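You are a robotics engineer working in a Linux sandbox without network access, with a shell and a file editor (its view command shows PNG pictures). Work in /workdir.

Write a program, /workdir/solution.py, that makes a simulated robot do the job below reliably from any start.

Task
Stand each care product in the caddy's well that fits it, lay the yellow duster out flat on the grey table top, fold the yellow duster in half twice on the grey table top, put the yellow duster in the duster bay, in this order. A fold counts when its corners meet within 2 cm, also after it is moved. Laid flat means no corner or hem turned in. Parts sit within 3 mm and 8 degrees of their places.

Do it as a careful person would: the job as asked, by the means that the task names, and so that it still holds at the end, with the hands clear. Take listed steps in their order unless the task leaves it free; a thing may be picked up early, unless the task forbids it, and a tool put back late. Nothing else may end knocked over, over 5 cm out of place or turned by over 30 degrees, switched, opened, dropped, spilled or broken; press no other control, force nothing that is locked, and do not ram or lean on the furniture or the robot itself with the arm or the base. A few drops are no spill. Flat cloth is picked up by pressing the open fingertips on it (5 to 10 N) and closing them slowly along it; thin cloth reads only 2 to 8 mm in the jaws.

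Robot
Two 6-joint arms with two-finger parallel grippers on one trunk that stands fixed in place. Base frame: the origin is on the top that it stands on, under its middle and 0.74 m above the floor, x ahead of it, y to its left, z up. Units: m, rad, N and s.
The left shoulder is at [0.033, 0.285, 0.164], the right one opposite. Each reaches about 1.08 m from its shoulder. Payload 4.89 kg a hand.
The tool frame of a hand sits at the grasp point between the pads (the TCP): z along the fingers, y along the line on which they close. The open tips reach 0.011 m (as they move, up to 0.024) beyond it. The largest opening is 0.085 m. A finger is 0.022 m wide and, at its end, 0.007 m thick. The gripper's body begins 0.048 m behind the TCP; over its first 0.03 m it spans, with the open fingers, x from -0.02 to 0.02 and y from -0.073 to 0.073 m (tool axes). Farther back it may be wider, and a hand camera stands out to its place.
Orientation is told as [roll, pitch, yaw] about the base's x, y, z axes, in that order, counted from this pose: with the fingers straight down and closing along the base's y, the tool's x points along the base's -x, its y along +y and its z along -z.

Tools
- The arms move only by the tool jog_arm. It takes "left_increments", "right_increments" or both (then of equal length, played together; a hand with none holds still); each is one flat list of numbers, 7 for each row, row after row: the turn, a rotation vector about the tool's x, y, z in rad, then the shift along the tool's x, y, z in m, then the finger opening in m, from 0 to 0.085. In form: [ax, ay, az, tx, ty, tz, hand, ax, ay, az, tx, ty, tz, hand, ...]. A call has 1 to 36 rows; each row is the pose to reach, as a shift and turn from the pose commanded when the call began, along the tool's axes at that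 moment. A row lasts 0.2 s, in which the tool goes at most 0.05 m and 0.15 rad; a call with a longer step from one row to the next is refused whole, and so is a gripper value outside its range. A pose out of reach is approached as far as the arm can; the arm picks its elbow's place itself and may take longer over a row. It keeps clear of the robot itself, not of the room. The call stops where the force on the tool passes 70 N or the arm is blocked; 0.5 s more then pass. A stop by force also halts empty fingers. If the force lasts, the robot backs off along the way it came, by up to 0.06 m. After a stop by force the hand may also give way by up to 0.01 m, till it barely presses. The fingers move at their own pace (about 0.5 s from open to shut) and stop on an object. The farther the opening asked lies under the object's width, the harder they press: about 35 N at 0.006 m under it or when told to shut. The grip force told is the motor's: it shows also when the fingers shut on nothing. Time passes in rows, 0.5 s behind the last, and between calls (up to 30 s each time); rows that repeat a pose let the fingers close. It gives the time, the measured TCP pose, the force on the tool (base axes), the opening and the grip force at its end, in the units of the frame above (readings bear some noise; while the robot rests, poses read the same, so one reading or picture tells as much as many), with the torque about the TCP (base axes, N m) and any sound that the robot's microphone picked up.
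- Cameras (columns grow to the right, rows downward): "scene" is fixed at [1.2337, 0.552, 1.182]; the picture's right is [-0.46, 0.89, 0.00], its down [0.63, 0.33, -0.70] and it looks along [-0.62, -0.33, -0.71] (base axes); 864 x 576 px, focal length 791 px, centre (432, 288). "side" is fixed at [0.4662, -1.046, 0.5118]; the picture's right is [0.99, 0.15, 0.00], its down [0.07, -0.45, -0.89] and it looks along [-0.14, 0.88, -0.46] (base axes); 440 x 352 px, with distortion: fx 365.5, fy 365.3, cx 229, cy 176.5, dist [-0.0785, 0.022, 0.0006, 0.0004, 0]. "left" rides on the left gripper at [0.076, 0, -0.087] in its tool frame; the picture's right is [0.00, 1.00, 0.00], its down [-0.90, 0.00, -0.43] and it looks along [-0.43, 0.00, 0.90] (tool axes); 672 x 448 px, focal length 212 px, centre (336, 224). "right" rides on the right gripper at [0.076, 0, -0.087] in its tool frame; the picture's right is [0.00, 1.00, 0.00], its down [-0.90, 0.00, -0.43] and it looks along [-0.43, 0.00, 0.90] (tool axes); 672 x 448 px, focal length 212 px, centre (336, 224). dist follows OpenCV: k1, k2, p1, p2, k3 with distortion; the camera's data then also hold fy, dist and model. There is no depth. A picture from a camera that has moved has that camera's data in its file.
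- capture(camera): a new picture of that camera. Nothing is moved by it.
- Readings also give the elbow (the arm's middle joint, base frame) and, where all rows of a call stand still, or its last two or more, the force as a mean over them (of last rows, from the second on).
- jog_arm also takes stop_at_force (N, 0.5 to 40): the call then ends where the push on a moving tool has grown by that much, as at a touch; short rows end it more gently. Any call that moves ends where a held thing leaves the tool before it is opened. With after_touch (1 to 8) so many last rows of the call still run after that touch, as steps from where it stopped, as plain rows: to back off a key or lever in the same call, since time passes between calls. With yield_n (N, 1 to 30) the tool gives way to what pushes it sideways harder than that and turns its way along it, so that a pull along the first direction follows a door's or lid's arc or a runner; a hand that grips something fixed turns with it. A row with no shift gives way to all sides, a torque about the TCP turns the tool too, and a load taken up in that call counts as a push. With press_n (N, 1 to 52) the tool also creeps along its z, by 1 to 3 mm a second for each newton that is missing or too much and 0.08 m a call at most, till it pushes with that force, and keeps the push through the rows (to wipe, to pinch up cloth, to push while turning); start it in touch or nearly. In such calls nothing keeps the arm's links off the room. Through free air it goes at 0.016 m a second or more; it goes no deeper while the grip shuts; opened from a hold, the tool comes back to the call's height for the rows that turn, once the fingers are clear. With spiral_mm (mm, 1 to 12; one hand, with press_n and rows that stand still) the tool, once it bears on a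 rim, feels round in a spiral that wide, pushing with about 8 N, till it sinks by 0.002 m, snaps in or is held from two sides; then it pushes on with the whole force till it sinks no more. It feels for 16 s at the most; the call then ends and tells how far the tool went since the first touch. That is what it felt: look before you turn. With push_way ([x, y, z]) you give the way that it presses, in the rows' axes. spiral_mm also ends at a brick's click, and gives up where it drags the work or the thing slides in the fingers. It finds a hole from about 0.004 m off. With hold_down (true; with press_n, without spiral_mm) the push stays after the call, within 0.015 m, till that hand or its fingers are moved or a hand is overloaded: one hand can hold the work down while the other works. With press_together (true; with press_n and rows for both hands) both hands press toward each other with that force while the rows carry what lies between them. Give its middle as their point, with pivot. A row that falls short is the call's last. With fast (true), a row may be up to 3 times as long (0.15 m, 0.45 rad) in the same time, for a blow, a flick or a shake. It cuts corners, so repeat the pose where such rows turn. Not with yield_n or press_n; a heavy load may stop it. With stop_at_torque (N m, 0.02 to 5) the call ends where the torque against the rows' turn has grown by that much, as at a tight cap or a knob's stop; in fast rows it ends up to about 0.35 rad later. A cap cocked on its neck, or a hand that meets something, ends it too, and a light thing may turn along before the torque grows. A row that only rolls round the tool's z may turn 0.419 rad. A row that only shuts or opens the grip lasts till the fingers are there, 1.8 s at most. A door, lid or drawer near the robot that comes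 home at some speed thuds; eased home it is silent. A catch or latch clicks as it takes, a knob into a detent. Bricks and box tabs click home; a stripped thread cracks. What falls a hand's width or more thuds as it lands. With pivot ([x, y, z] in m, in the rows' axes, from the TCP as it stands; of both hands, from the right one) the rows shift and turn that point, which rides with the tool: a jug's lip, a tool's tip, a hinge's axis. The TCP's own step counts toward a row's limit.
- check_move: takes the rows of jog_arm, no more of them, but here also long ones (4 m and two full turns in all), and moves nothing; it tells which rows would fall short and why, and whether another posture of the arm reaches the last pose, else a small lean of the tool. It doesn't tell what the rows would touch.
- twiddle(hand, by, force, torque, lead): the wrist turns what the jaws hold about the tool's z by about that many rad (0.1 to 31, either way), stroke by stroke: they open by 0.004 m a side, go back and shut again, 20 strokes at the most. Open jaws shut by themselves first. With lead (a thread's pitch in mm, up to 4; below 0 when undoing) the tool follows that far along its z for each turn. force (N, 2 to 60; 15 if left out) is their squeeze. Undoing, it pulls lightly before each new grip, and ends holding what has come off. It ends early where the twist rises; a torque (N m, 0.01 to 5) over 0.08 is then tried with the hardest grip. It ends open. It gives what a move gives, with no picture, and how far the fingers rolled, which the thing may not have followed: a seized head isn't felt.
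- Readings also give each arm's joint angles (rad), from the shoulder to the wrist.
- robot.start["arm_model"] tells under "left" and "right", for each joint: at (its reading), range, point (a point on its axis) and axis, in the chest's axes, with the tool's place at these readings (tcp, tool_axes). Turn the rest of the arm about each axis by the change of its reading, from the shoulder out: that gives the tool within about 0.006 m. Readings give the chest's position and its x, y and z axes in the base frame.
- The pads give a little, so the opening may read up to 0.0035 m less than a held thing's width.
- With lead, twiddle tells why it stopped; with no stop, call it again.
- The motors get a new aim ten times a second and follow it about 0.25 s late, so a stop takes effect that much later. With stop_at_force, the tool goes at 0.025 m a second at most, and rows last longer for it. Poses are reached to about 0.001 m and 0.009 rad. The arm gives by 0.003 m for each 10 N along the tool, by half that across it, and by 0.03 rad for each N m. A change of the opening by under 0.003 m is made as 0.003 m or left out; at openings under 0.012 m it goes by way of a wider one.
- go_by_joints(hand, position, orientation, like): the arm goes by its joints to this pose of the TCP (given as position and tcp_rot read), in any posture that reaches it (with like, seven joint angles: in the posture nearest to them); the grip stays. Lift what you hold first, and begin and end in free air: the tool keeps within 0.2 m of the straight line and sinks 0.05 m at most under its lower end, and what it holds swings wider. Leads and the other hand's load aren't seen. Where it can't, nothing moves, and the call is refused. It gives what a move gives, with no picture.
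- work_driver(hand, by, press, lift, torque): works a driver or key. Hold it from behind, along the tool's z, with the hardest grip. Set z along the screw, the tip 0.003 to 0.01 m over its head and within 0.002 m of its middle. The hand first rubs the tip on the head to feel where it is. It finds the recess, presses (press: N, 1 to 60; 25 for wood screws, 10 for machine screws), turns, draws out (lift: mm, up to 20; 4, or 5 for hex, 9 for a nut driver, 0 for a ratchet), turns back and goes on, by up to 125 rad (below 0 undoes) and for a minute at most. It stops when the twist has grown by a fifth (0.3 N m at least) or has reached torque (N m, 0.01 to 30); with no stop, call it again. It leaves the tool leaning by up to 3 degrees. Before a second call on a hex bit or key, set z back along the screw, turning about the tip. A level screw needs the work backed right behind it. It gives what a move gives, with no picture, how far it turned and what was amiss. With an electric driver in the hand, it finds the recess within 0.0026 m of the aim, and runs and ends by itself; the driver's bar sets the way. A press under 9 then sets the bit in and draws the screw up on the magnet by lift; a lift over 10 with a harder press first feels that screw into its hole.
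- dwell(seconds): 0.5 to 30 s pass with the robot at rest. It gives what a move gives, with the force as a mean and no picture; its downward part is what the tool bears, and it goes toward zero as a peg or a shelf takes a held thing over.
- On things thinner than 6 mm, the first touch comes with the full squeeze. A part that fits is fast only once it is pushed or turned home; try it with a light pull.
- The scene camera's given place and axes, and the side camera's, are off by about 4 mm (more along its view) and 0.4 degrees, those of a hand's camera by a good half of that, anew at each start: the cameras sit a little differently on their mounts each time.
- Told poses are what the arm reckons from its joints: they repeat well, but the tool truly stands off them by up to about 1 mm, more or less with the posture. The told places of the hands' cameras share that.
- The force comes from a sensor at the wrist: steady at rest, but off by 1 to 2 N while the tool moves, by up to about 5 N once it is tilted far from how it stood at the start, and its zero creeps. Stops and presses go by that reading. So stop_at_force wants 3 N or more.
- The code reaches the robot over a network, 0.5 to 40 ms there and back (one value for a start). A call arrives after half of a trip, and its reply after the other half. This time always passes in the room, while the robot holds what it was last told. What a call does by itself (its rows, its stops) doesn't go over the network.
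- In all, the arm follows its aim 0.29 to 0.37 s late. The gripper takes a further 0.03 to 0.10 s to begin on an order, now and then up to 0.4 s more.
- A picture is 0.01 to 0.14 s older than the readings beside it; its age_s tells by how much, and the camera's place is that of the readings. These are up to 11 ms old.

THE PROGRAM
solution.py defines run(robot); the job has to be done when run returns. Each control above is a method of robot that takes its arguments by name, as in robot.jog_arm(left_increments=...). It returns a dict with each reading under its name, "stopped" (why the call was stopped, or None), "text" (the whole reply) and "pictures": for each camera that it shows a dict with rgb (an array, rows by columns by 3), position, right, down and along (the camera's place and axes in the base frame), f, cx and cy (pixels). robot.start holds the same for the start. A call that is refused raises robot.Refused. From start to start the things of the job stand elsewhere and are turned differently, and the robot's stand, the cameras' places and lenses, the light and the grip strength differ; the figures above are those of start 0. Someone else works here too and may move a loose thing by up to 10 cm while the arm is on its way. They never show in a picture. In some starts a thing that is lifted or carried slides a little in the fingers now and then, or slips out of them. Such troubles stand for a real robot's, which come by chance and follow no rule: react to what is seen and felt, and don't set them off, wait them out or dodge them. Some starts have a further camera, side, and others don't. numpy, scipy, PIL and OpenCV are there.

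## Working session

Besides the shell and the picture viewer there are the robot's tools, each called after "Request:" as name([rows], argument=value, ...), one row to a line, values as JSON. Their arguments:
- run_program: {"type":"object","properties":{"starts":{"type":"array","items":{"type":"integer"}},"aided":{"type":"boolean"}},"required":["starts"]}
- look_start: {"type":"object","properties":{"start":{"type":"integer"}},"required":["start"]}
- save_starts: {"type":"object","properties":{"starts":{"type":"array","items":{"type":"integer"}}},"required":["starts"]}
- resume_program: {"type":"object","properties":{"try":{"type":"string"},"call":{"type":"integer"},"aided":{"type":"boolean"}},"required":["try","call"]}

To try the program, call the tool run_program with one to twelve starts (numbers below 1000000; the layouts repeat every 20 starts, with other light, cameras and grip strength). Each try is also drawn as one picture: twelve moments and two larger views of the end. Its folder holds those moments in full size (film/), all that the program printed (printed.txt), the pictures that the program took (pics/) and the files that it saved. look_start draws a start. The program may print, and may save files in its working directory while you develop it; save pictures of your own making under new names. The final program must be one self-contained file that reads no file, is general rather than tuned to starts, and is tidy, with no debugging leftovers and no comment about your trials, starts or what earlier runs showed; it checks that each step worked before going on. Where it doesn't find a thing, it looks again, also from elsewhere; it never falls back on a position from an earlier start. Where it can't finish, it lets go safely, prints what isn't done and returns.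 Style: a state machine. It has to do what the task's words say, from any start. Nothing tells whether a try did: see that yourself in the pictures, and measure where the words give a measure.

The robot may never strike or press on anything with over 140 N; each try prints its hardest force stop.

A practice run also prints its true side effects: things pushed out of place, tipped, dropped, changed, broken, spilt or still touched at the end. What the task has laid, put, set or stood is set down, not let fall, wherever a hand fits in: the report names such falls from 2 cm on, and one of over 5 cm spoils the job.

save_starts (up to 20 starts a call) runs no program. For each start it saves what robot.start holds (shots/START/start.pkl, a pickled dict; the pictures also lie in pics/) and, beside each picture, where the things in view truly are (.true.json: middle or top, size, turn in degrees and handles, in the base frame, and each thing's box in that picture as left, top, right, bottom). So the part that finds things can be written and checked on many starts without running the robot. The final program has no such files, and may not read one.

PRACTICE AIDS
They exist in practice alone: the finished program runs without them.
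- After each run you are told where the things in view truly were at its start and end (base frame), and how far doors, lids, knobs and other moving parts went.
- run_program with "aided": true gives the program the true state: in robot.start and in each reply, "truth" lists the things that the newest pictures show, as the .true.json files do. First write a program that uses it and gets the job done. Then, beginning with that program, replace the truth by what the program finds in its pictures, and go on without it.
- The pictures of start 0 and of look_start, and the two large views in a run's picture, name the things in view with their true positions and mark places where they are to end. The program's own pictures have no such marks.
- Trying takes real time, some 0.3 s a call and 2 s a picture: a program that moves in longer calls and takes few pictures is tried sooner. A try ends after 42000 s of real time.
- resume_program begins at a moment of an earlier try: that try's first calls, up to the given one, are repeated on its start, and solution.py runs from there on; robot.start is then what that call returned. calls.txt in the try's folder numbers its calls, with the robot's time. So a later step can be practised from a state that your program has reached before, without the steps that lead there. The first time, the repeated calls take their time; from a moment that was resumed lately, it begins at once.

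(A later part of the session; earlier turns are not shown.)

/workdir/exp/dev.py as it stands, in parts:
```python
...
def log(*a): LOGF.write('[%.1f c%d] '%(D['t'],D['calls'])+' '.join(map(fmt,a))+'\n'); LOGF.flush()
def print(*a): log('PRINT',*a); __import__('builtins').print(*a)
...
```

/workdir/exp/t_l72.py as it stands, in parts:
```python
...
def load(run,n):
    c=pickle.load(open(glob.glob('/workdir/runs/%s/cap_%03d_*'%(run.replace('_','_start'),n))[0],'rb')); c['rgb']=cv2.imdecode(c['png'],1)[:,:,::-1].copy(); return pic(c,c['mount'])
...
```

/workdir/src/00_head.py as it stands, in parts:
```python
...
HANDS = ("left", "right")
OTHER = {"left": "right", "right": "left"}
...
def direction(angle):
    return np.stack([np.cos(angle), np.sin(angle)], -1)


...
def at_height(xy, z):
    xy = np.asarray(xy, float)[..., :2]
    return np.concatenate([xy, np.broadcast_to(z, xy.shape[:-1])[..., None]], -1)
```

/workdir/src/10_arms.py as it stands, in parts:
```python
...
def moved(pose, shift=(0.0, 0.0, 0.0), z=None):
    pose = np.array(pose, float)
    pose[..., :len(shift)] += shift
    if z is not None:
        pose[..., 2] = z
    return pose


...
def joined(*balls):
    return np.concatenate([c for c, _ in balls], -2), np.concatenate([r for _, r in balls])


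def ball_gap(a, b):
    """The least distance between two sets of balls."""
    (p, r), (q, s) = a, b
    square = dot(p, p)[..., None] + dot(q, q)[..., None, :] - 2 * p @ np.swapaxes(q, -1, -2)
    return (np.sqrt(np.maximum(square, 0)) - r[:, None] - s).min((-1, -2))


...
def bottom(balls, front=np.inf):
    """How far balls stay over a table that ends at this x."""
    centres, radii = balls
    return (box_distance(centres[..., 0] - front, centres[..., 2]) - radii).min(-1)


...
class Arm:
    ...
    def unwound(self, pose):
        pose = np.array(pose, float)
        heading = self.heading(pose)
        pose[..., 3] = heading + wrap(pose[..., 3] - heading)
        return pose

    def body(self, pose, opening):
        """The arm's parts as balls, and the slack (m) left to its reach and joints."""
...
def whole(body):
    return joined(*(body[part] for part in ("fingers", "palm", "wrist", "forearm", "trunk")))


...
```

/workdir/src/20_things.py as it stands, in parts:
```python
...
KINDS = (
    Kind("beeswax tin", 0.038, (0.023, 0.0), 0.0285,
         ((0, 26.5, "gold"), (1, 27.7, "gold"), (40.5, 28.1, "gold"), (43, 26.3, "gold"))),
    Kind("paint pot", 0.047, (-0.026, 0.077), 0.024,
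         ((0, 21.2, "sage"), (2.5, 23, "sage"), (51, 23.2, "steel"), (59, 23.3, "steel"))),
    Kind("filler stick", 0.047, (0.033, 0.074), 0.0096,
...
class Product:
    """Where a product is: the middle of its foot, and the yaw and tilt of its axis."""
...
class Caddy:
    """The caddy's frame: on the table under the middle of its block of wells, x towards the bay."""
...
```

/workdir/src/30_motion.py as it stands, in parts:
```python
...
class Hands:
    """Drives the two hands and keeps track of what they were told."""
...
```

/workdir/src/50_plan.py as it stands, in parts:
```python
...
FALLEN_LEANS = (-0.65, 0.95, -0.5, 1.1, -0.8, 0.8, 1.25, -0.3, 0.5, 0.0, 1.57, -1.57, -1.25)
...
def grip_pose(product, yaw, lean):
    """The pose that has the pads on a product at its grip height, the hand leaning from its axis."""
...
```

```bash
cd /workdir; grep -v "  jog\|  cap\|refit_caddy\|locate\|review" runs/085_start71/log.txt | awk '/STATE INSPECT/{exit} {print}' | cut -c1-230 | sed -n '14,400p' | grep -n -A200 -m1 "PRINT" | grep -v "find .*missing \[[a-z]" | head -120
```

```text
23:[80.7 c43] PRINT carry: stopped in row 6 (right hand): the held thing left the tool; the commanded pose is now the measured one
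24-[80.7 c43] STATE RECOVER_PRODUCT
25-[81.5 c44] STATE CHOOSE
26-[81.5 c44] STATE SEARCH
39-[125.1 c52]   note 0.0s paint pot@[0.4528, -0.0247, 0.0232] y4.08 t1.57 true [[0.44, -0.042, 0.023], [-0.01, 0.057], 89]
40-[125.1 c52]   find 3.2s [1.5708] missing []
41-[125.1 c52] STATE CHOOSE
42-[125.1 c52]   plan_transfer 0.4s paint pot [3.2824, right, 0.95, [0.4211, -0.0681, 0.0327, 0.939, -0.6208, 0.0], [0.4094, -0.1, 0.0537, -0.0, 0.95, 0.0]]
43-[125.1 c52] STATE PICK
44-[132.2 c54]   note 0.0s paint pot@[0.4535, -0.0235, 0.0256] y4.08 t1.66 true [[0.44, -0.042, 0.023], [-0.01, 0.057], 89]
45-[136.4 c56]   note 0.0s paint pot@[0.4538, -0.0225, 0.0249] y4.07 t1.66 true [[0.44, -0.042, 0.023], [-0.01, 0.057], 89]
46-[138.6 c57] STATE CARRY
47-[140.0 c58] PRINT carry: stopped in row 3 (right hand): the held thing left the tool; the commanded pose is now the measured one
48-[140.0 c58] STATE RECOVER_PRODUCT
49-[140.8 c59] STATE CHOOSE
50-[140.8 c59] STATE SEARCH
56-[153.8 c65]   note 0.0s wax brush@[0.2623, -0.3893, 0.0123] y4.40 t1.57 true [[0.25, -0.435, 0.012], [-0.004, 0.028], 89]
66-[192.4 c69]   note 0.0s paint pot@[0.5343, -0.0168, 0.0231] y3.45 t1.57 true [[0.504, -0.022, 0.023], [-0.006, 0.053], 89]
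67-[192.4 c69]   find 3.3s [1.5708] missing []
68-[192.4 c69] STATE CHOOSE
69-[192.4 c69]   plan_transfer 0.6s paint pot [3.1884, right, 0.95, [0.4831, -0.0333, 0.0325, 0.3118, -0.6208, 0.0], [0.4094, -0.1, 0.0537, -0.0, 0.95, 0.0]]
70-[192.4 c69] STATE PICK
71-[200.3 c71]   note 0.0s paint pot@[0.5354, -0.0126, 0.0203] y3.48 t1.56 true [[0.504, -0.022, 0.023], [-0.006, 0.053], 89]
72-[204.5 c73]   note 0.0s paint pot@[0.5323, -0.0111, 0.0241] y3.46 t1.56 true [[0.504, -0.022, 0.023], [-0.006, 0.053], 89]
73-[206.5 c74] STATE CARRY
74-[210.8 c76] STATE SET_DOWN
75-[210.8 c77]   fit_held 0.2s 0.5927 paint pot@[0.4003, -0.0988, 0.0795] y0.01 t-0.01 true [[0.399, -0.1, 0.11], [0.079, 0.14], 1]
76-[215.0 c80]   note 0.0s paint pot@[0.3996, -0.0994, 0.0] y0.00 t0.00 true [[0.398, -0.101, 0.03], [0.0, 0.059], 0]
77-[216.2 c82] STATE CHOOSE
78-[216.2 c82]   plan_transfer 0.2s wax brush None
79-[216.2 c82]   plan_transfer 0.4s wax brush [3.6128, right, 1.25, [0.2595, -0.22, 0.0285, 3.1416, -0.3208, 0.0], [0.2535, -0.22, 0.0725, 0.0, 1.25, 0.0]]
80-[216.2 c82]   plan_transfer 0.6s wax brush [3.3772, right, 0.95, [0.24, -0.1967, 0.0281, -1.5708, -0.6208, 0.0], [0.2516, -0.22, 0.0763, -0.0, 0.95, 0.0]]
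81-[216.2 c82]   plan_transfer 0.2s wax brush None
82-[216.2 c82]   plan_transfer 0.2s wax brush None
83-[216.2 c82]   plan_transfer 0.3s wax brush [4.0128, left, 0.95, [0.3033, -0.26, 0.0281, -3.1416, -0.6208, 0.0], [0.2916, -0.26, 0.0763, 0.0, 0.95, 0.0]]
84-[216.2 c82]   plan_transfer 0.6s wax brush [3.3772, right, 0.95, [0.28, -0.2367, 0.0281, -1.5708, -0.6208, 0.0], [0.2916, -0.26, 0.0763, -0.0, 0.95, 0.0]]
85-[216.2 c82]   plan_transfer 0.2s wax brush None
86-[216.2 c82]   plan_transfer 0.2s wax brush None
87-[216.2 c82]   plan_transfer 0.3s wax brush [4.3531, left, 1.25, [0.2995, -0.22, 0.0285, -3.1416, -0.3208, 0.0], [0.2917, -0.2132, 0.0725, 0.5236, 1.25, 0.0]]
88-[216.2 c82]   plan_transfer 0.6s wax brush [3.4558, right, -0.65, [0.28, -0.1937, 0.0254, 1.5708, 0.9208, 0.0], [0.2725, -0.2157, 0.0793, -0.5236, -0.65, 0.0]]
89-[216.2 c82]   plan_transfer 0.2s wax brush None
90-[216.2 c82]   plan_transfer 0.2s wax brush [5.0622, right, 1.25, [0.28, -0.2395, 0.0285, 1.5708, -0.3208, 0.0], [0.2917, -0.2132, 0.0725, 0.5236, 1.25, 0.0]]
91-[216.2 c82]   plan_transfer 4.1s wax brush None
92-[216.2 c82]   plan_transfer 0.7s paint pot [2.0758, left, -0.35, [0.3956, -0.0994, 0.0579, 0.004, -0.35, 0.0], [0.2049, 0.3521, 0.0639, 1.8345, -0.35, 0.0]]
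93-[216.2 c82] STATE PICK
94-[226.2 c84]   note 0.0s paint pot@[0.3981, -0.1016, -0.0001] y0.00 t-0.00 true [[0.398, -0.101, 0.03], [0.0, 0.059], 0]
95-[230.0 c86]   note 0.0s paint pot@[0.3983, -0.1013, 0.0] y0.00 t-0.00 true [[0.398, -0.101, 0.03], [0.0, 0.059], 0]
96-[231.4 c87] STATE CARRY
97-[235.8 c89] STATE INSERT
98-[235.8 c90]   fit_held 0.1s 0.764 paint pot@[0.2026, 0.353, 0.1255] y1.83 t0.00 true [[0.203, 0.354, 0.155], [0.126, 0.185], 0]
99-[237.3 c92]   fit_held 0.1s 0.8214 paint pot@[0.2037, 0.3547, 0.0558] y1.83 t0.00 true [[0.204, 0.356, 0.085], [0.056, 0.115], 0]
100-[242.0 c95]   note 0.0s paint pot@[0.2042, 0.3556, 0.006] y0.00 t0.00 true [[0.205, 0.357, 0.036], [0.006, 0.065], 0]
101-[243.2 c97] STATE CHOOSE
102-[243.2 c97]   plan_transfer 0.2s wax brush None
103-[243.2 c97]   plan_transfer 0.4s wax brush [3.9019, left, -0.8, [0.2649, -0.22, 0.027, -0.0, 0.7708, 0.0], [0.2472, -0.2128, 0.0779, -2.3562, -0.8, 0.0]]
104-[243.2 c97]   plan_transfer 0.6s wax brush [3.7772, right, 0.95, [0.24, -0.1967, 0.0281, -1.5708, -0.6208, 0.0], [0.2516, -0.22, 0.0763, -0.0, 0.95, 0.0]]
105-[243.2 c97]   plan_transfer 0.2s wax brush None
106-[243.2 c97]   plan_transfer 0.2s wax brush None
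107-[243.2 c97]   plan_transfer 0.3s wax brush [3.6128, left, 0.95, [0.3033, -0.26, 0.0281, -3.1416, -0.6208, 0.0], [0.2916, -0.26, 0.0763, 0.0, 0.95, 0.0]]
108-[243.2 c97]   plan_transfer 0.6s wax brush [3.6128, left, -0.8, [0.28, -0.2351, 0.027, 1.5708, 0.7708, 0.0], [0.28, -0.2498, 0.0779, -1.5708, -0.8, 0.0]]
109-[243.2 c97]   plan_transfer 0.1s wax brush None
110-[243.2 c97]   plan_transfer 0.2s wax brush None
111-[243.2 c97]   plan_transfer 0.6s wax brush [3.1416, left, -0.65, [0.4663, -0.06, 0.0254, 0.0, 0.9208, 0.0], [0.4314, -0.06, 0.0793, -0.0, -0.65, 0.0]]
112-[243.2 c97]   plan_transfer 0.6s wax brush [3.3772, left, -0.65, [0.44, -0.0337, 0.0254, 1.5708, 0.9208, 0.0], [0.4314, -0.06, 0.0793, -0.0, -0.65, 0.0]]
113-[243.2 c97]   plan_transfer 0.6s wax brush [3.1416, left, 0.95, [0.4167, -0.06, 0.0281, 0.0, -0.6208, 0.0], [0.4516, -0.06, 0.0763, 0.0, 0.95, 0.0]]
114-[243.2 c97]   plan_transfer 0.5s wax brush [3.3772, left, 1.1, [0.44, -0.0815, 0.0286, 1.5708, -0.4708, 0.0], [0.4527, -0.06, 0.0745, 0.0, 1.1, 0.0]]
115-[243.2 c97]   plan_transfer 5.0s wax brush None
116-[243.2 c97]   plan_transfer 0.0s filler stick [0.4961, left, 0.0, [0.4052, -0.2191, 0.0617, 0.1631, -0.0, 0.0], [0.263, 0.3528, 0.0675, 3.1445, 0.0, 0.0]]
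117-[243.2 c97] STATE PICK
118-[253.1 c99]   note 0.0s filler stick@[0.4049, -0.2192, 0.0003] y0.22 t-0.00 true [[0.404, -0.218, 0.03], [0.0, 0.06], 0]
119-[256.0 c101]   note 0.0s filler stick@[0.405, -0.2192, 0.0001] y0.22 t-0.00 true [[0.404, -0.218, 0.03], [0.0, 0.06], 0]
120-[258.3 c102] STATE CARRY
121-[264.6 c104] STATE INSERT
122-[264.6 c105]   fit_held 0.2s 0.6645 filler stick@[0.2625, 0.3522, 0.1251] y3.15 t-0.00 true [[0.264, 0.353, 0.155], [0.125, 0.185], 1]
123-[266.1 c107]   fit_held 0.2s 0.6368 filler stick@[0.2632, 0.3528, 0.0544] y3.14 t0.00 true [[0.264, 0.353, 0.085], [0.055, 0.115], 0]
124-[289.0 c111]   note 0.0s filler stick@[0.2631, 0.3529, 0.006] y0.00 t0.00 true [[0.262, 0.352, 0.036], [0.006, 0.066], 0]
125-[290.2 c113] STATE CHOOSE
126-[290.2 c113]   plan_transfer 0.2s wax brush None
127-[290.2 c113]   plan_transfer 0.5s wax brush [3.2201, left, -0.65, [0.3463, -0.22, 0.0254, 0.0, 0.9208, 0.0], [0.3125, -0.2157, 0.0793, -0.5236, -0.65, 0.0]]
128-[290.2 c113]   plan_transfer 0.6s wax brush [3.3772, left, 0.95, [0.32, -0.1967, 0.0281, -1.5708, -0.6208, 0.0], [0.3316, -0.22, 0.0763, -0.0, 0.95, 0.0]]
129-[290.2 c113]   plan_transfer 0.2s wax brush None
130-[290.2 c113]   plan_transfer 0.5s wax brush [3.3772, left, 0.95, [0.32, -0.2433, 0.0281, 1.5708, -0.6208, 0.0], [0.3316, -0.22, 0.0763, -0.0, 0.95, 0.0]]
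131-[290.2 c113]   plan_transfer 0.3s wax brush [4.4729, right, 1.1, [0.3815, -0.38, 0.0286, -3.1416, -0.4708, 0.0], [0.3537, -0.369, 0.0745, 2.0944, 1.1, 0.0]]
132-[290.2 c113]   plan_transfer 0.6s wax brush [3.5343, left, 0.95, [0.36, -0.3567, 0.0281, -1.5708, -0.6208, 0.0], [0.3658, -0.37, 0.0763, 1.0472, 0.95, 0.0]]
133-[290.2 c113]   plan_transfer 0.2s wax brush None
134-[290.2 c113]   plan_transfer 0.3s wax brush [5.3519, right, 1.25, [0.36, -0.3995, 0.0285, 1.5708, -0.3208, 0.0], [0.3668, -0.3683, 0.0725, 1.0472, 1.25, 0.0]]
135-[290.2 c113]   plan_transfer 0.6s wax brush [3.1416, left, -0.65, [0.4663, 0.06, 0.0254, 0.0, 0.9208, 0.0], [0.4314, 0.06, 0.0793, 0.0, -0.65, 0.0]]
136-[290.2 c113]   plan_transfer 0.5s wax brush [3.3772, left, 0.95, [0.44, 0.0833, 0.0281, -1.5708, -0.6208, 0.0], [0.4516, 0.06, 0.0763, 0.0, 0.95, 0.0]]
137-[290.2 c113]   plan_transfer 0.6s wax brush [3.1416, left, 0.95, [0.4167, 0.06, 0.0281, 0.0, -0.6208, 0.0], [0.4516, 0.06, 0.0763, 0.0, 0.95, 0.0]]
138-[290.2 c113]   plan_transfer 0.6s wax brush [3.3772, left, -0.65, [0.44, 0.0337, 0.0254, -1.5708, 0.9208, 0.0], [0.4314, 0.06, 0.0793, 0.0, -0.65, 0.0]]
139-[290.2 c113]   plan_transfer 5.6s wax brush None
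140-[290.2 c113]   plan_transfer 1.0s scratch pen None
141-[290.2 c113]   plan_transfer 0.7s scratch pen [2.1927, right, -0.35, [0.201, -0.3643, 0.0736, -2.618, -0.35, 0.0], [0.355, -0.14, 0.0736, 0.0, -0.35, 0.0]]
142-[290.2 c113] STATE PICK
143-[309.5 c117]   note 0.0s scratch pen@[0.1969, -0.3664, 0.0001] y-0.00 t-0.00 true [[0.197, -0.365, 0.038], [0.0, 0.075], 0]
144-[312.5 c119]   note 0.0s scratch pen@[0.1964, -0.3666, 0.0005] y0.00 t-0.00 true [[0.197, -0.365, 0.038], [0.0, 0.075], 0]
145-[314.1 c120] STATE CARRY
146-[319.7 c122] STATE SET_DOWN
147-[319.7 c123]   fit_held 0.1s 0.5446 scratch pen@[0.3611, -0.1403, 0.0789] y0.00 t0.00 true [[0.359, -0.142, 0.101], [0.063, 0.138], 0]
148-[323.3 c126]   note 0.0s scratch pen@[0.3595, -0.1395, 0.0] y-0.00 t0.00 true [[0.357, -0.141, 0.038], [0.0, 0.075], 0]
149-[324.6 c128] STATE CHOOSE
150-[324.6 c128]   plan_transfer 0.1s wax brush None
151-[324.6 c128]   plan_transfer 0.3s wax brush [3.2594, right, -0.8, [0.3449, -0.26, 0.027, 0.0, 0.7708, 0.0], [0.3128, -0.2528, 0.0779, -0.7854, -0.8, 0.0]]
152-[324.6 c128]   plan_transfer 0.4s wax brush [3.3772, right, 0.95, [0.32, -0.2367, 0.0281, -1.5708, -0.6208, 0.0], [0.3316, -0.26, 0.0763, -0.0, 0.95, 0.0]]
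153-[324.6 c128]   plan_transfer 0.2s wax brush None
154-[324.6 c128]   plan_transfer 0.4s wax brush [3.3772, right, 1.1, [0.32, -0.2815, 0.0286, 1.5708, -0.4708, 0.0], [0.3327, -0.26, 0.0745, 0.0, 1.1, 0.0]]
155-[324.6 c128]   plan_transfer 0.2s wax brush None
156-[324.6 c128]   plan_transfer 0.4s wax brush [3.4165, right, 0.95, [0.32, -0.2767, 0.0281, -1.5708, -0.6208, 0.0], [0.3312, -0.297, 0.0763, 0.2618, 0.95, 0.0]]
157-[324.6 c128]   plan_transfer 0.1s wax brush None
158-[324.6 c128]   plan_transfer 0.3s wax brush [3.4165, right, 0.95, [0.32, -0.3233, 0.0281, 1.5708, -0.6208, 0.0], [0.3312, -0.297, 0.0763, 0.2618, 0.95, 0.0]]
159-[324.6 c128]   plan_transfer 0.6s wax brush [3.1416, right, -0.65, [0.4663, -0.02, 0.0254, 0.0, 0.9208, 0.0], [0.4314, -0.02, 0.0793, 0.0, -0.65, 0.0]]
160-[324.6 c128]   plan_transfer 0.6s wax brush [3.3772, right, -0.65, [0.44, 0.0063, 0.0254, 1.5708, 0.9208, 0.0], [0.4314, -0.02, 0.0793, 0.0, -0.65, 0.0]]
161-[324.6 c128]   plan_transfer 0.6s wax brush [3.1416, right, 0.95, [0.4167, -0.02, 0.0281, -0.0, -0.6208, 0.0], [0.4516, -0.02, 0.0763, 0.0, 0.95, 0.0]]
162-[324.6 c128]   plan_transfer 0.6s wax brush [3.3772, right, -0.65, [0.44, -0.0463, 0.0254, -1.5708, 0.9208, 0.0], [0.4314, -0.02, 0.0793, 0.0, -0.65, 0.0]]
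163-[324.6 c128]   plan_transfer 4.8s wax brush None
164-[324.6 c128]   plan_transfer 0.4s scratch pen [1.3973, left, -0.2, [0.3567, -0.1395, 0.0742, -0.004, -0.2, 0.0], [0.192, 0.2945, 0.0802, 1.3114, -0.2, 0.0]]
165-[324.6 c128] STATE PICK
166-[334.4 c130]   note 0.0s scratch pen@[0.3577, -0.1425, -0.0001] y-0.00 t0.00 true [[0.357, -0.142, 0.038], [0.0, 0.075], 0]
167-[337.4 c132]   note 0.0s scratch pen@[0.3583, -0.1423, 0.0001] y-0.00 t0.00 true [[0.357, -0.142, 0.038], [0.0, 0.075], 0]
168-[340.4 c134] STATE CARRY
```

```bash
cd /workdir; cat src/10_arms.py src/30_motion.py; sed -n 1,30p exp/t_ways.py
```

```text
# ---------------------------------------------------------------- the arms

UPPER_ARM, FOREARM, WRIST_LINK, TOOL_LENGTH = 0.425, 0.392, 0.1, 0.242
SHOULDER_SIDE, FOREARM_SIDE, WRIST_SIDE = 0.138, 0.007, 0.134
WRIST_TURN = 2.95
FINGERS_DOWN = np.diag([-1.0, 1.0, -1.0])
MAST = [((0.0, 0.0, 0.03), (-0.02, 0.0, 0.09), 3, 0.048),
        ((-0.02, 0.0, 0.10), (-0.24, 0.0, 1.0), 24, 0.030)]


def make_pose(place, yaw=0.0, pitch=0.0, roll=0.0):
    place = np.asarray(place, float)
    parts = np.broadcast_arrays(place[..., 0], place[..., 1], place[..., 2], yaw, pitch, roll)
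    return np.stack(parts, -1)


def moved(pose, shift=(0.0, 0.0, 0.0), z=None):
    pose = np.array(pose, float)
    pose[..., :len(shift)] += shift
    if z is not None:
        pose[..., 2] = z
    return pose


def tool_axes(pose):
    pose = np.asarray(pose, float)
    turn = Rotation.from_euler("ZYX", pose.reshape(-1, 6)[:, 3:]).as_matrix()
    return (turn @ FINGERS_DOWN).reshape(pose.shape[:-1] + (3, 3))


def backed(pose, distance):
    """A pose drawn back along its fingers."""
    return moved(pose, -distance * tool_axes(pose)[:, 2])


def tip_length(opening):
    """How far the fingertips reach beyond the grasp point."""
    return math.sqrt(0.0571 ** 2 - (opening / 2 - 0.0049) ** 2) - 0.0325


def strung(links):
    """Balls (centres, radii) along links given as (start, end, count, radius)."""
    centres = [np.linspace(a, b, n, axis=-2) for a, b, n, _ in links]
    radii = [np.full(n, r) for _, _, n, r in links]
    return np.concatenate(centres, -2), np.concatenate(radii)


def joined(*balls):
    return np.concatenate([c for c, _ in balls], -2), np.concatenate([r for _, r in balls])


def ball_gap(a, b):
    """The least distance between two sets of balls."""
    (p, r), (q, s) = a, b
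    square = dot(p, p)[..., None] + dot(q, q)[..., None, :] - 2 * p @ np.swapaxes(q, -1, -2)
    return (np.sqrt(np.maximum(square, 0)) - r[:, None] - s).min((-1, -2))


def carried(balls, pose):
    """Balls given in the tool frame, with the tool at this pose."""
    return pose[..., None, :3] + balls[0] @ np.swapaxes(tool_axes(pose), -1, -2), balls[1]


def box_distance(*beyond):
    beyond = np.stack(beyond, -1)
    return norm(np.maximum(beyond, 0)) + np.minimum(beyond.max(-1), 0)


def bottom(balls, front=np.inf):
    """How far balls stay over a table that ends at this x."""
    centres, radii = balls
    return (box_distance(centres[..., 0] - front, centres[..., 2]) - radii).min(-1)


def finger_balls(opening):
    """Both fingers with their links, in the tool frame."""
    half, tip = opening / 2, tip_length(opening)
    knuckle = (0.055 + 0.008 * opening / OPEN, -0.063 - 0.024 * opening / OPEN)
    links = []
    for x, y in itertools.product((-1, 1), repeat=2):
        pad, joint = y * (half + 0.0035), (0.007 * x, y * (half + 0.024), tip - 0.051)
        links += [((0.007 * x, pad, tip - 0.004), (0.007 * x, pad, tip - 0.034), 4, 0.005),
                  ((0.007 * x, y * (half + 0.010), tip - 0.040), joint, 2, 0.009),
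                  (joint, (0.007 * x, y * knuckle[0], knuckle[1]), 3, 0.011),
                  ((0.013 * x, y * (half + 0.008), tip - 0.046), (0.013 * x, y * 0.014, -0.075), 3, 0.008)]
    return strung(links)


PALM = strung([((0, -0.028, -0.068), (0, 0.028, -0.068), 3, 0.021),
               ((0, 0, -0.105), (0, 0, -0.20), 4, 0.042),
               ((-0.046, -0.01, -0.092), (-0.046, 0.01, -0.092), 2, 0.022),
               ((0.055, 0, -0.108), (0.080, 0, -0.094), 2, 0.020)])


class Arm:
    """Closed-form kinematics of one arm, elbow up, for one pose or many."""

    def __init__(self, start, hand):
        self.foot = np.add(start["chest position"], start["arm_model"][hand]["point"][0])
        self.inward = -1.0 if hand == "left" else 1.0

    def heading(self, pose):
        wrist = pose[..., :3] - TOOL_LENGTH * tool_axes(pose)[..., 2] - self.foot
        side = np.arcsin(WRIST_SIDE / np.maximum(norm(wrist[..., :2]), WRIST_SIDE))
        return bearing(wrist) - self.inward * side

    def unwound(self, pose):
        pose = np.array(pose, float)
        heading = self.heading(pose)
        pose[..., 3] = heading + wrap(pose[..., 3] - heading)
        return pose

    def body(self, pose, opening):
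        """The arm's parts as balls, and the slack (m) left to its reach and joints."""
        pose = np.asarray(pose, float)
        axes, heading = tool_axes(pose), self.heading(pose)
        fingers = axes[..., 2]
        ahead = at_height(direction(heading), 0.0)
        side = self.inward * np.cross(UP, ahead)
        link = unit(np.cross(fingers, self.inward * side))
        wrist = pose[..., :3] - TOOL_LENGTH * fingers
        bend = wrist - WRIST_LINK * link
        out, high = dot(bend - self.foot, ahead), bend[..., 2] - self.foot[2]
        span = np.hypot(out, high)
        cosine = (UPPER_ARM ** 2 + span ** 2 - FOREARM ** 2) / (2 * UPPER_ARM * np.maximum(span, 1e-3))
        lean = np.arctan2(out, high) - np.arccos(np.clip(cosine, -1, 1))
        foot = np.broadcast_to(self.foot, ahead.shape)
        elbow = foot + UPPER_ARM * (np.sin(lean)[..., None] * ahead + np.cos(lean)[..., None] * UP)
        end = bend - (WRIST_SIDE - FOREARM_SIDE) * side
        slack = np.minimum.reduce([
            UPPER_ARM + FOREARM - 0.006 - span, span - 0.14, 0.2 * (lean + 1.55),
            norm((wrist - self.foot)[..., :2]) - WRIST_SIDE - 0.015,
            0.2 * (WRIST_TURN - np.abs(pose[..., 3] - heading))])
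        return {
            "slack": slack,
            "fingers": carried(finger_balls(opening), pose),
            "palm": carried(PALM, pose),
            "wrist": strung([(wrist, wrist - 0.02 * fingers, 2, 0.046),
                             (wrist, bend - 0.02 * link, 4, 0.044),
                             (bend, end - 0.02 * side, 4, 0.044)]),
            "forearm": strung([(end, elbow + FOREARM_SIDE * side, 10, 0.047)]),
            "trunk": strung([(foot - 0.15 * UP, foot - 0.11 * UP, 2, 0.076),
                             (foot - 0.06 * UP, foot + 0.02 * UP, 3, 0.064),
                             (foot, foot + 0.165 * side, 5, 0.064),
                             (foot + SHOULDER_SIDE * side, elbow + SHOULDER_SIDE * side, 11, 0.056),
                             (elbow, elbow + 0.165 * side, 4, 0.064)]),
        }


def whole(body):
    return joined(*(body[part] for part in ("fingers", "palm", "wrist", "forearm", "trunk")))


def own_gap(body, front):
    """The room that an arm keeps from its limits, from itself, from the mast and from the table."""
    hand = joined(body["fingers"], body["palm"])
    return np.minimum.reduce([body["slack"] + 0.02, ball_gap(joined(hand, body["wrist"]), body["trunk"]),
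                              ball_gap(hand, body["forearm"]), ball_gap(whole(body), strung(MAST)),
                              bottom(body["fingers"], front) + 0.04,
                              bottom(joined(body["palm"], body["wrist"]), front) + 0.005])


# ---------------------------------------------------------------- moving

ROWS_PER_CALL, ROW_SHIFT, ROW_TURN = 36, 0.045, 0.135
OWN_MARGIN, ARMS_MARGIN = 0.012, 0.02
GIVE_PER_NEWTON = 0.0003
PARKING = {"left": make_pose([[0.50, 0.50, 0.40]]),
           "right": make_pose([[0.50, -0.50, 0.40], [0.53, -0.42, 0.40], [0.56, -0.34, 0.40], [0.58, -0.26, 0.40]])}


def row_count(a, b, step=ROW_SHIFT):
    turn = Rotation.from_matrix(tool_axes(a).T @ tool_axes(b)).magnitude()
    turn = max(turn, norm(b[3:] - a[3:]))
    return max(1, math.ceil(norm(b[:3] - a[:3]) / step - 1e-6), math.ceil(turn / ROW_TURN))


def traced(poses, step=ROW_SHIFT):
    """All rows along straight lines through these poses, the first included."""
    lines = [np.linspace(a, b, row_count(a, b, step) + 1)[1:] for a, b in zip(poses, poses[1:])]
    return np.concatenate([np.asarray(poses[:1], float)] + lines)


class Hands:
    """Drives the two hands and keeps track of what they were told."""

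    def __init__(self, robot):
        self.robot = robot
        self.arm = {hand: Arm(robot.start, hand) for hand in HANDS}
        self.reading = dict(robot.start)
        self.aim = {hand: self.pose(hand) for hand in HANDS}
        self.opening = {hand: min(self.width(hand), OPEN) for hand in HANDS}
        self.parked = {hand: PARKING[hand][0] for hand in HANDS}
        self.load = dict.fromkeys(HANDS)
        self.out_of_reach, self.table_front = [], np.inf

    def pose(self, hand):
        roll, pitch, yaw = self.reading[f"{hand}_tcp_rot"]
        return self.arm[hand].unwound(make_pose(self.reading[f"{hand}_position"], yaw, pitch, roll))

    def width(self, hand):
        return self.reading[f"{hand}_width"]

    def body(self, hand, pose=None):
        return self.arm[hand].body(self.aim[hand] if pose is None else pose, self.opening[hand])

    def call(self, name, **arguments):
        try:
            reply = getattr(self.robot, name)(**arguments)
        except self.robot.Refused as refusal:
            raise Trouble(f"{name} was refused: {refusal}") from refusal
        self.reading.update(reply)
        return reply

    def increments(self, hand, poses, openings):
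        axes = tool_axes(self.aim[hand])
        turns = Rotation.from_matrix(axes.T @ tool_axes(poses)).as_rotvec()
        shifts = (poses[:, :3] - self.aim[hand][:3]) @ axes
        return np.column_stack([turns, shifts, np.clip(openings, 0, OPEN)]).ravel().tolist()

    def play(self, rows, openings=None, **options):
        """Play rows of poses for one hand or both; tells why they stopped, or None."""
        count = len(next(iter(rows.values())))
        openings = {hand: np.broadcast_to((openings or {}).get(hand, self.opening[hand]), count)
                    for hand in rows}
        for first in range(0, count, ROWS_PER_CALL):
            part = slice(first, first + ROWS_PER_CALL)
            lists = {f"{hand}_increments": self.increments(hand, np.asarray(poses[part]), openings[hand][part])
                     for hand, poses in rows.items()}
            stopped = self.call("jog_arm", **lists, **options)["stopped"]
            for hand, poses in rows.items():
                self.aim[hand], self.opening[hand] = np.array(poses[part][-1]), float(openings[hand][part][-1])
                self.follow(hand, 0.0 if stopped or "press_n" in options else 0.006)
                push = options.get("press_n", 0.0) * tool_axes(self.aim[hand]) @ options.get("push_way", UP)
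                self.aim[hand][:3] += GIVE_PER_NEWTON * push
            if stopped:
                return stopped
        return None

    def follow(self, hand, tolerance):
        """Take the aim from the readings where the rows no longer tell it."""
        pose = self.pose(hand)
        if norm(pose[3:] - self.aim[hand][3:]) > 0.03:
            self.aim[hand] = pose
        elif norm(pose[:3] - self.aim[hand][:3]) >= tolerance:
            self.aim[hand][:3] = pose[:3]

    def rows_through(self, paths, step):
        """The rows that go through lists of poses, the hands in step."""
        paths = {hand: [self.aim[hand], *np.reshape(path, (-1, 6))] for hand, path in paths.items()}
        rows = {hand: [] for hand in paths}
        for leg in range(1, max(map(len, paths.values()))):
            ends = {hand: (path[min(leg, len(path)) - 1], path[min(leg, len(path) - 1)])
                    for hand, path in paths.items()}
            count = max(row_count(a, b, step) for a, b in ends.values())
            for hand, (a, b) in ends.items():
                rows[hand] += list(np.linspace(a, b, count + 1)[1:])
        return rows

    def move(self, paths, step=ROW_SHIFT, openings=None, **options):
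        return self.play(self.rows_through(paths, step), openings, **options)

    def go(self, paths, step=ROW_SHIFT, openings=None):
        """A move through free air, which has to arrive."""
        stopped = self.move(paths, step, openings)
        if stopped:
            raise Trouble(stopped)
        for hand, path in paths.items():
            goal = np.reshape(path, (-1, 6))[-1]
            if norm(self.pose(hand)[:3] - goal[:3]) > 0.012 or norm(self.pose(hand)[3:] - goal[3:]) > 0.06:
                self.out_of_reach.append((hand, goal))
                raise Trouble(f"the {hand} hand fell short")

    def grip(self, openings):
        return self.play({hand: [self.aim[hand]] for hand in openings}, openings)

    def open_to(self, openings):
        if any(abs(opening - self.opening[hand]) > 0.002 for hand, opening in openings.items()):
            self.grip(openings)

    def rise(self, height):
        """Draw each hand that is lower straight up to this height."""
        for hand in HANDS:
            if self.aim[hand][2] < height - 0.005:
                self.move({hand: moved(self.aim[hand], z=height)})

    def reachable(self, hand, poses):
        """Which poses are not like one that this hand has fallen short of."""
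        fine = np.ones(poses.shape[:-1], bool)
        for goal in (goal for tried, goal in self.out_of_reach if tried == hand):
            off = poses - goal
            fine &= (norm(off[..., :3]) > 0.04) | (np.abs(off[..., 3]) > 0.45) | (norm(off[..., 4:]) > 0.12)
        return fine

    def gap(self, hand, poses, opening, things, other=None):
        """The room that each pose leaves; below zero it must not be used."""
        body = self.arm[hand].body(poses, opening)
        balls = whole(body)
        gaps = [own_gap(body, self.table_front) - OWN_MARGIN, room_gap(balls, things),
                ball_gap(balls, whole(self.body(OTHER[hand], other))) - ARMS_MARGIN]
        if self.load[hand] is not None:
            gaps.append(room_gap(carried(self.load[hand], poses), things))
        return np.minimum.reduce(gaps)

    def route(self, hand, goal, things, lowest=0.0):
        """The shortest of a few simple ways to a pose that keeps clear, or None."""
        start, ways = self.aim[hand], [[goal]]
        for z in (0.0, 0.16, 0.22, 0.32, 0.42):
            z = max(z, start[2], goal[2], lowest)
            first, last = moved(start, z=z), moved(goal, z=z)
            ways.append([first, last, goal])
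            for x, share in itertools.product((0.36, 0.48), (0.15, 0.5, 0.85)):
                via = first + share * (last - first)
                via[0] = max(via[0], x)
                ways += [[via, goal], [first, via, last, goal]]
        ends = self.gap(hand, np.array([start, goal]), self.opening[hand], things)
        for way in sorted(ways, key=lambda way: len(traced([start] + way))):
            poses = traced([start] + way, 0.02)
            travelled = np.minimum(norm(poses[:, :2] - start[:2]), norm(poses[:, :2] - goal[:2]))
            needed = np.minimum(0.012, min(ends[0], max(ends[1], 0.0)) - 0.001 + 0.3 * travelled)
            if poses[travelled > 0.001, 2].min(initial=1.0) >= lowest - 1e-6:
                if (self.gap(hand, poses, self.opening[hand], things) >= needed).all():
                    return way
        return None

    def travel(self, hand, goal, things, opening=None, lowest=0.0):
        goal = self.arm[hand].unwound(goal)
        way = self.route(hand, goal, things, lowest)
        if way is None:
            self.out_of_reach.append((hand, goal))
            raise Trouble(f"no clear way for the {hand} hand")
        self.go({hand: way}, openings=None if opening is None else {hand: opening})

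    def choose_parking(self, things):
        for hand, poses in PARKING.items():
            gaps = room_gap(whole(self.body(hand, poses)), things)
            self.parked[hand] = poses[np.argmax(np.minimum(gaps, 0.015))]

    def arrange(self, goals, things, openings=None, lowest=0.0):
        """Bring the hands to these poses and park a hand that has none: together if that is clear, else in turn."""
        goals = {hand: self.arm[hand].unwound(goals.get(hand, self.parked[hand])) for hand in HANDS}
        openings = {hand: (openings or {}).get(hand, OPEN) for hand in HANDS}
        count = max(row_count(self.aim[hand], goals[hand], 0.02) for hand in HANDS)
        lines = {hand: np.linspace(self.aim[hand], goals[hand], count + 1) for hand in HANDS}
        gaps = [self.gap(hand, lines[hand], max(openings[hand], self.opening[hand]), things, lines[OTHER[hand]])
                for hand in HANDS]
        if np.min(gaps) > 0.008 and min(line[:, 2].min() for line in lines.values()) >= lowest:
            self.go(goals, openings=openings)
            return
        self.open_to({hand: min(openings[hand], self.opening[hand]) for hand in HANDS})
        waiting = [hand for hand in HANDS if norm(self.aim[hand] - goals[hand]) > 0.005]
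        if len(waiting) == 2 and all(self.route(hand, goals[hand], things, lowest) is None for hand in HANDS):
            for hand in sorted(HANDS, key=lambda hand: self.route(hand, self.parked[hand], things, lowest) is None):
                self.travel(hand, self.parked[hand], things, lowest=lowest)
        waiting.sort(key=lambda hand: (self.route(hand, goals[hand], things, lowest) is None, -goals[hand][2]))
        for hand in waiting:
            self.travel(hand, goals[hand], things, openings[hand], lowest)
        self.open_to(openings)


import glob,pickle,json,numpy as np,time,math,sys
exec(compile(''.join(open(f).read() for f in sorted(glob.glob('/workdir/src/[0-9]*.py'))),'src','exec'),globals())
class R: pass
def rect(m,size): return Outline((np.abs(MAP-m)<np.array(size)/2).all(-1),np.zeros(MAP_SHAPE,bool))
class Got(Exception): pass
def approach(s,options):
    t=time.process_time(); p=best_plan(s.hands,options,s.scene.things()); raise Got(p,time.process_time()-t)
DusterSteps.approach=approach
def show(f):
    try: f()
    except Got as g:
        p,t=g.args
        if not p: return 'NONE(%.0fs)'%t,None
        q=[x for x,_ in p.values()]; w=np.mean([x.way[-1] for x in q],0)
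        return '%s[%s|%.2f,%.2f t%.1f b%.1f]%s'%(''.join(h[0] for h in p),','.join('%.2g'%x.lean for x in q),w[0],w[1],w[3],w[4],'(%.0fs)'%t if t>2 else ''),p
for k in map(int,sys.argv[1:]) if sys.argv[1:] else range(20):
    r=R(); r.start=pickle.load(open(f'/workdir/shots/{k}/start.pkl','rb')); H=Hands(r)
    T={t['name']:t for f in glob.glob(f'/workdir/shots/{k}/**/*.true.json',recursive=True) for t in json.load(open(f))['things']}
    top=np.array(T['grey table top']['top'][:2]) if 'grey table top' in T else np.array(T['oak caddy']['centre'][:2])-(.135,.33)
    sc=Scene(H); sc.table=np.array([top-TABLE_SIZE/2,top+TABLE_SIZE/2]); sc.caddy=Caddy(at_height(top+(0.03,0.33),0.),0.); sc.seated=list(KINDS); H.choose_parking(sc.things())
    d=DusterSteps(H,sc); m=d.space.middle; out=[]; x,y=np.eye(2)
    for h in (x,-x) if len(sys.argv)==2 else ():
        d.outline=rect(m,(.326,.326)); d.heading=h; d.moves=[]; out.append('S'+show(d.spread)[0])
        d.moves=[State.SPREAD]; out.append('M'+show(d.smooth)[0])
    F=H.table_front=sc.table[1,0]; d.folds=0; d.lengths=np.zeros(2); d.outline=rect(m,(.326,.326)); t,p=show(d.slide); out.append('SL'+t); Y=lambda p:np.mean([q.way[-1,1] for q,_ in p.values()])
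    if p: y0=Y(p); d.outline=rect((F+.02-.163,y0),(.326,.326)); t,p=show(d.fold); out.append('F1'+t)
    if p: d.folds=1; d.lengths=np.zeros(2); d.crease=x; d.outline=rect((F+.02-.326+.082,y0),(.165,.326)); t,p=show(d.slide); out.append('SL'+t)
    if p: y0=Y(p); d.outline=rect((F+.02-.163,y0),(.326,.165)); t,p=show(d.fold); out.append('F2'+t)
    if p: d.folds=2; d.lengths=np.zeros(2); d.outline=rect((F+.02-.326+.085,y0),(.17,.165)); t,p=show(d.slide); out.append('SL'+t)
    if p: d.outline=rect((F+.021-.085,Y(p)),(.17,.165)); t,p=show(d.stow); out.append('ST'+t)
```

```bash
cd /workdir; cat > exp/t_cover.py <<'E'
import glob,pickle,json,numpy as np,time,math,sys
exec(compile(''.join(open(f).read() for f in sorted(glob.glob('/workdir/src/[0-9]*.py'))),'src','exec'),globals())
np.set_printoptions(precision=3,suppress=True,linewidth=200)
class R: pass
r=R(); r.start=pickle.load(open('/workdir/shots/11/start.pkl','rb')); H=Hands(r)
cad=Caddy(np.array([.23,.28,0]),0.); k=KINDS[6]
def lying(k,m,yaw): return Product(k,at_height(np.array(m)-k.height/2*direction(yaw),k.radius),yaw,math.pi/2)
if __name__=='__main__':
  p=lying(k,(.25,-.435),4.40)
  for hand in HANDS:
    for lean in FALLEN_LEANS:
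        poses=H.arm[hand].unwound(grip_pose(p,p.yaw+np.arange(2)*math.pi,lean)); poses=poses[np.abs(poses[:,4])<1.3]
        for q in poses:
            col=np.array([moved(q,(0,0,z)) for z in (0,.06,.125)]); b=H.arm[hand].body(col,.05); hd=joined(b['fingers'],b['palm'])
            print(hand,lean,q[3:5],'slack',b['slack'].min().round(3),'hand-trunk',ball_gap(joined(hd,b['wrist']),b['trunk']).min().round(3),'fore',ball_gap(hd,b['forearm']).min().round(3),'bottom',bottom(joined(b['palm'],b['wrist'])).min().round(3),'other',ball_gap(whole(b),whole(H.body(OTHER[hand],H.parked[OTHER[hand]]))).min().round(3))
E
python3 exp/t_cover.py; python3 - <<'E'
import glob,re
n=0;s=0
for r in sorted(glob.glob('/workdir/runs/0[0-9][0-9]_start*/log.txt')):
    t=open(r).read()
    if 'STATE PICK' not in t or 'STATE INSERT' not in t: continue
    n+=1; k=len(re.findall(r'PRINT (carry|insert|set_down): .*(left the tool|slipped)',t))
    if k: s+=1; print(r[14:-8],k,[m[:80] for m in re.findall(r'PRINT (Not done.*)',t)])
print(n,s)
E
```

```text
left -0.65 [-1.883  0.921] slack -0.206 hand-trunk 0.395 fore 0.029 bottom 0.022 other -0.009
left 0.95 [ 1.258 -0.621] slack -0.145 hand-trunk 0.385 fore 0.067 bottom 0.038 other 0.023
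left -0.5 [-1.883  1.071] slack -0.233 hand-trunk 0.391 fore 0.019 bottom 0.005 other -0.025
left 1.1 [ 1.258 -0.471] slack -0.112 hand-trunk 0.348 fore 0.07 bottom 0.056 other 0.037
left -0.8 [-1.883  0.771] slack -0.176 hand-trunk 0.399 fore 0.041 bottom 0.039 other 0.008
left 0.8 [ 1.258 -0.771] slack -0.176 hand-trunk 0.399 fore 0.066 bottom 0.019 other 0.008
left 1.25 [ 1.258 -0.321] slack -0.077 hand-trunk 0.312 fore 0.072 bottom 0.072 other 0.046
left -0.3 [-1.883  1.271] slack -0.265 hand-trunk 0.387 fore 0.002 bottom -0.019 other -0.038
left 0.5 [ 1.258 -1.071] slack -0.233 hand-trunk 0.391 fore 0.042 bottom -0.022 other -0.025
left 1.57 [ 1.258 -0.001] slack -0.001 hand-trunk 0.265 fore 0.078 bottom 0.074 other 0.002
left -1.57 [-1.883  0.001] slack -0.001 hand-trunk 0.265 fore 0.078 bottom 0.074 other 0.002
left -1.25 [-1.883  0.321] slack -0.077 hand-trunk 0.312 fore 0.072 bottom 0.072 other 0.046
right -0.65 [-1.883  0.921] slack 0.037 hand-trunk -0.049 fore 0.084 bottom 0.022 other 0.339
right 0.95 [ 1.258 -0.621] slack 0.009 hand-trunk -0.041 fore 0.084 bottom 0.038 other 0.26
right -0.5 [-1.883  1.071] slack 0.055 hand-trunk -0.05 fore 0.084 bottom 0.005 other 0.394
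right 1.1 [ 1.258 -0.471] slack -0.002 hand-trunk -0.031 fore 0.084 bottom 0.056 other 0.237
right -0.8 [-1.883  0.771] slack 0.022 hand-trunk -0.047 fore 0.084 bottom 0.039 other 0.293
right 0.8 [ 1.258 -0.771] slack 0.021 hand-trunk -0.047 fore 0.084 bottom 0.019 other 0.293
right 1.25 [ 1.258 -0.321] slack -0.011 hand-trunk -0.025 fore 0.083 bottom 0.072 other 0.208
right -0.3 [-1.883  1.271] slack 0.082 hand-trunk -0.051 fore 0.085 bottom -0.019 other 0.478
right 0.5 [ 1.258 -1.071] slack 0.009 hand-trunk -0.05 fore 0.084 bottom -0.022 other 0.394
right 1.57 [ 1.258 -0.001] slack -0.031 hand-trunk -0.017 fore 0.078 bottom 0.074 other 0.21
right -1.57 [-1.883  0.001] slack -0.031 hand-trunk -0.017 fore 0.078 bottom 0.074 other 0.21
right -1.25 [-1.883  0.321] slack -0.011 hand-trunk -0.035 fore 0.083 bottom 0.072 other 0.208
008_start14 1 ['Not done: the duster is not folded and in its bay']
008_start3 1 ['Not done: the scratch pen is not in its well; the duster is not in its bay']
016_start10 5 []
016_start13 2 ['Not done: the duster is not folded and in its bay']
016_start16 2 []
016_start8 2 ['Not done: the duster is not folded and in its bay']
062_start12 2 ['Not done: the duster is not folded and in its bay']
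062_start18 3 ['Not done: the wax brush is not in its well; the duster is not folded and in its ']
084_start42 1 []
084_start55 2 ['Not done: the duster is not folded and in its bay']
085_start62 4 ['Not done: the duster is not folded and in its bay']
085_start71 3 ['Not done: the wax brush is not in its well; the duster is not folded and in its ']
085_start72 1 ['Not done: the paint pot is not in its well; the filler stick is not in its well;']
71 13
```

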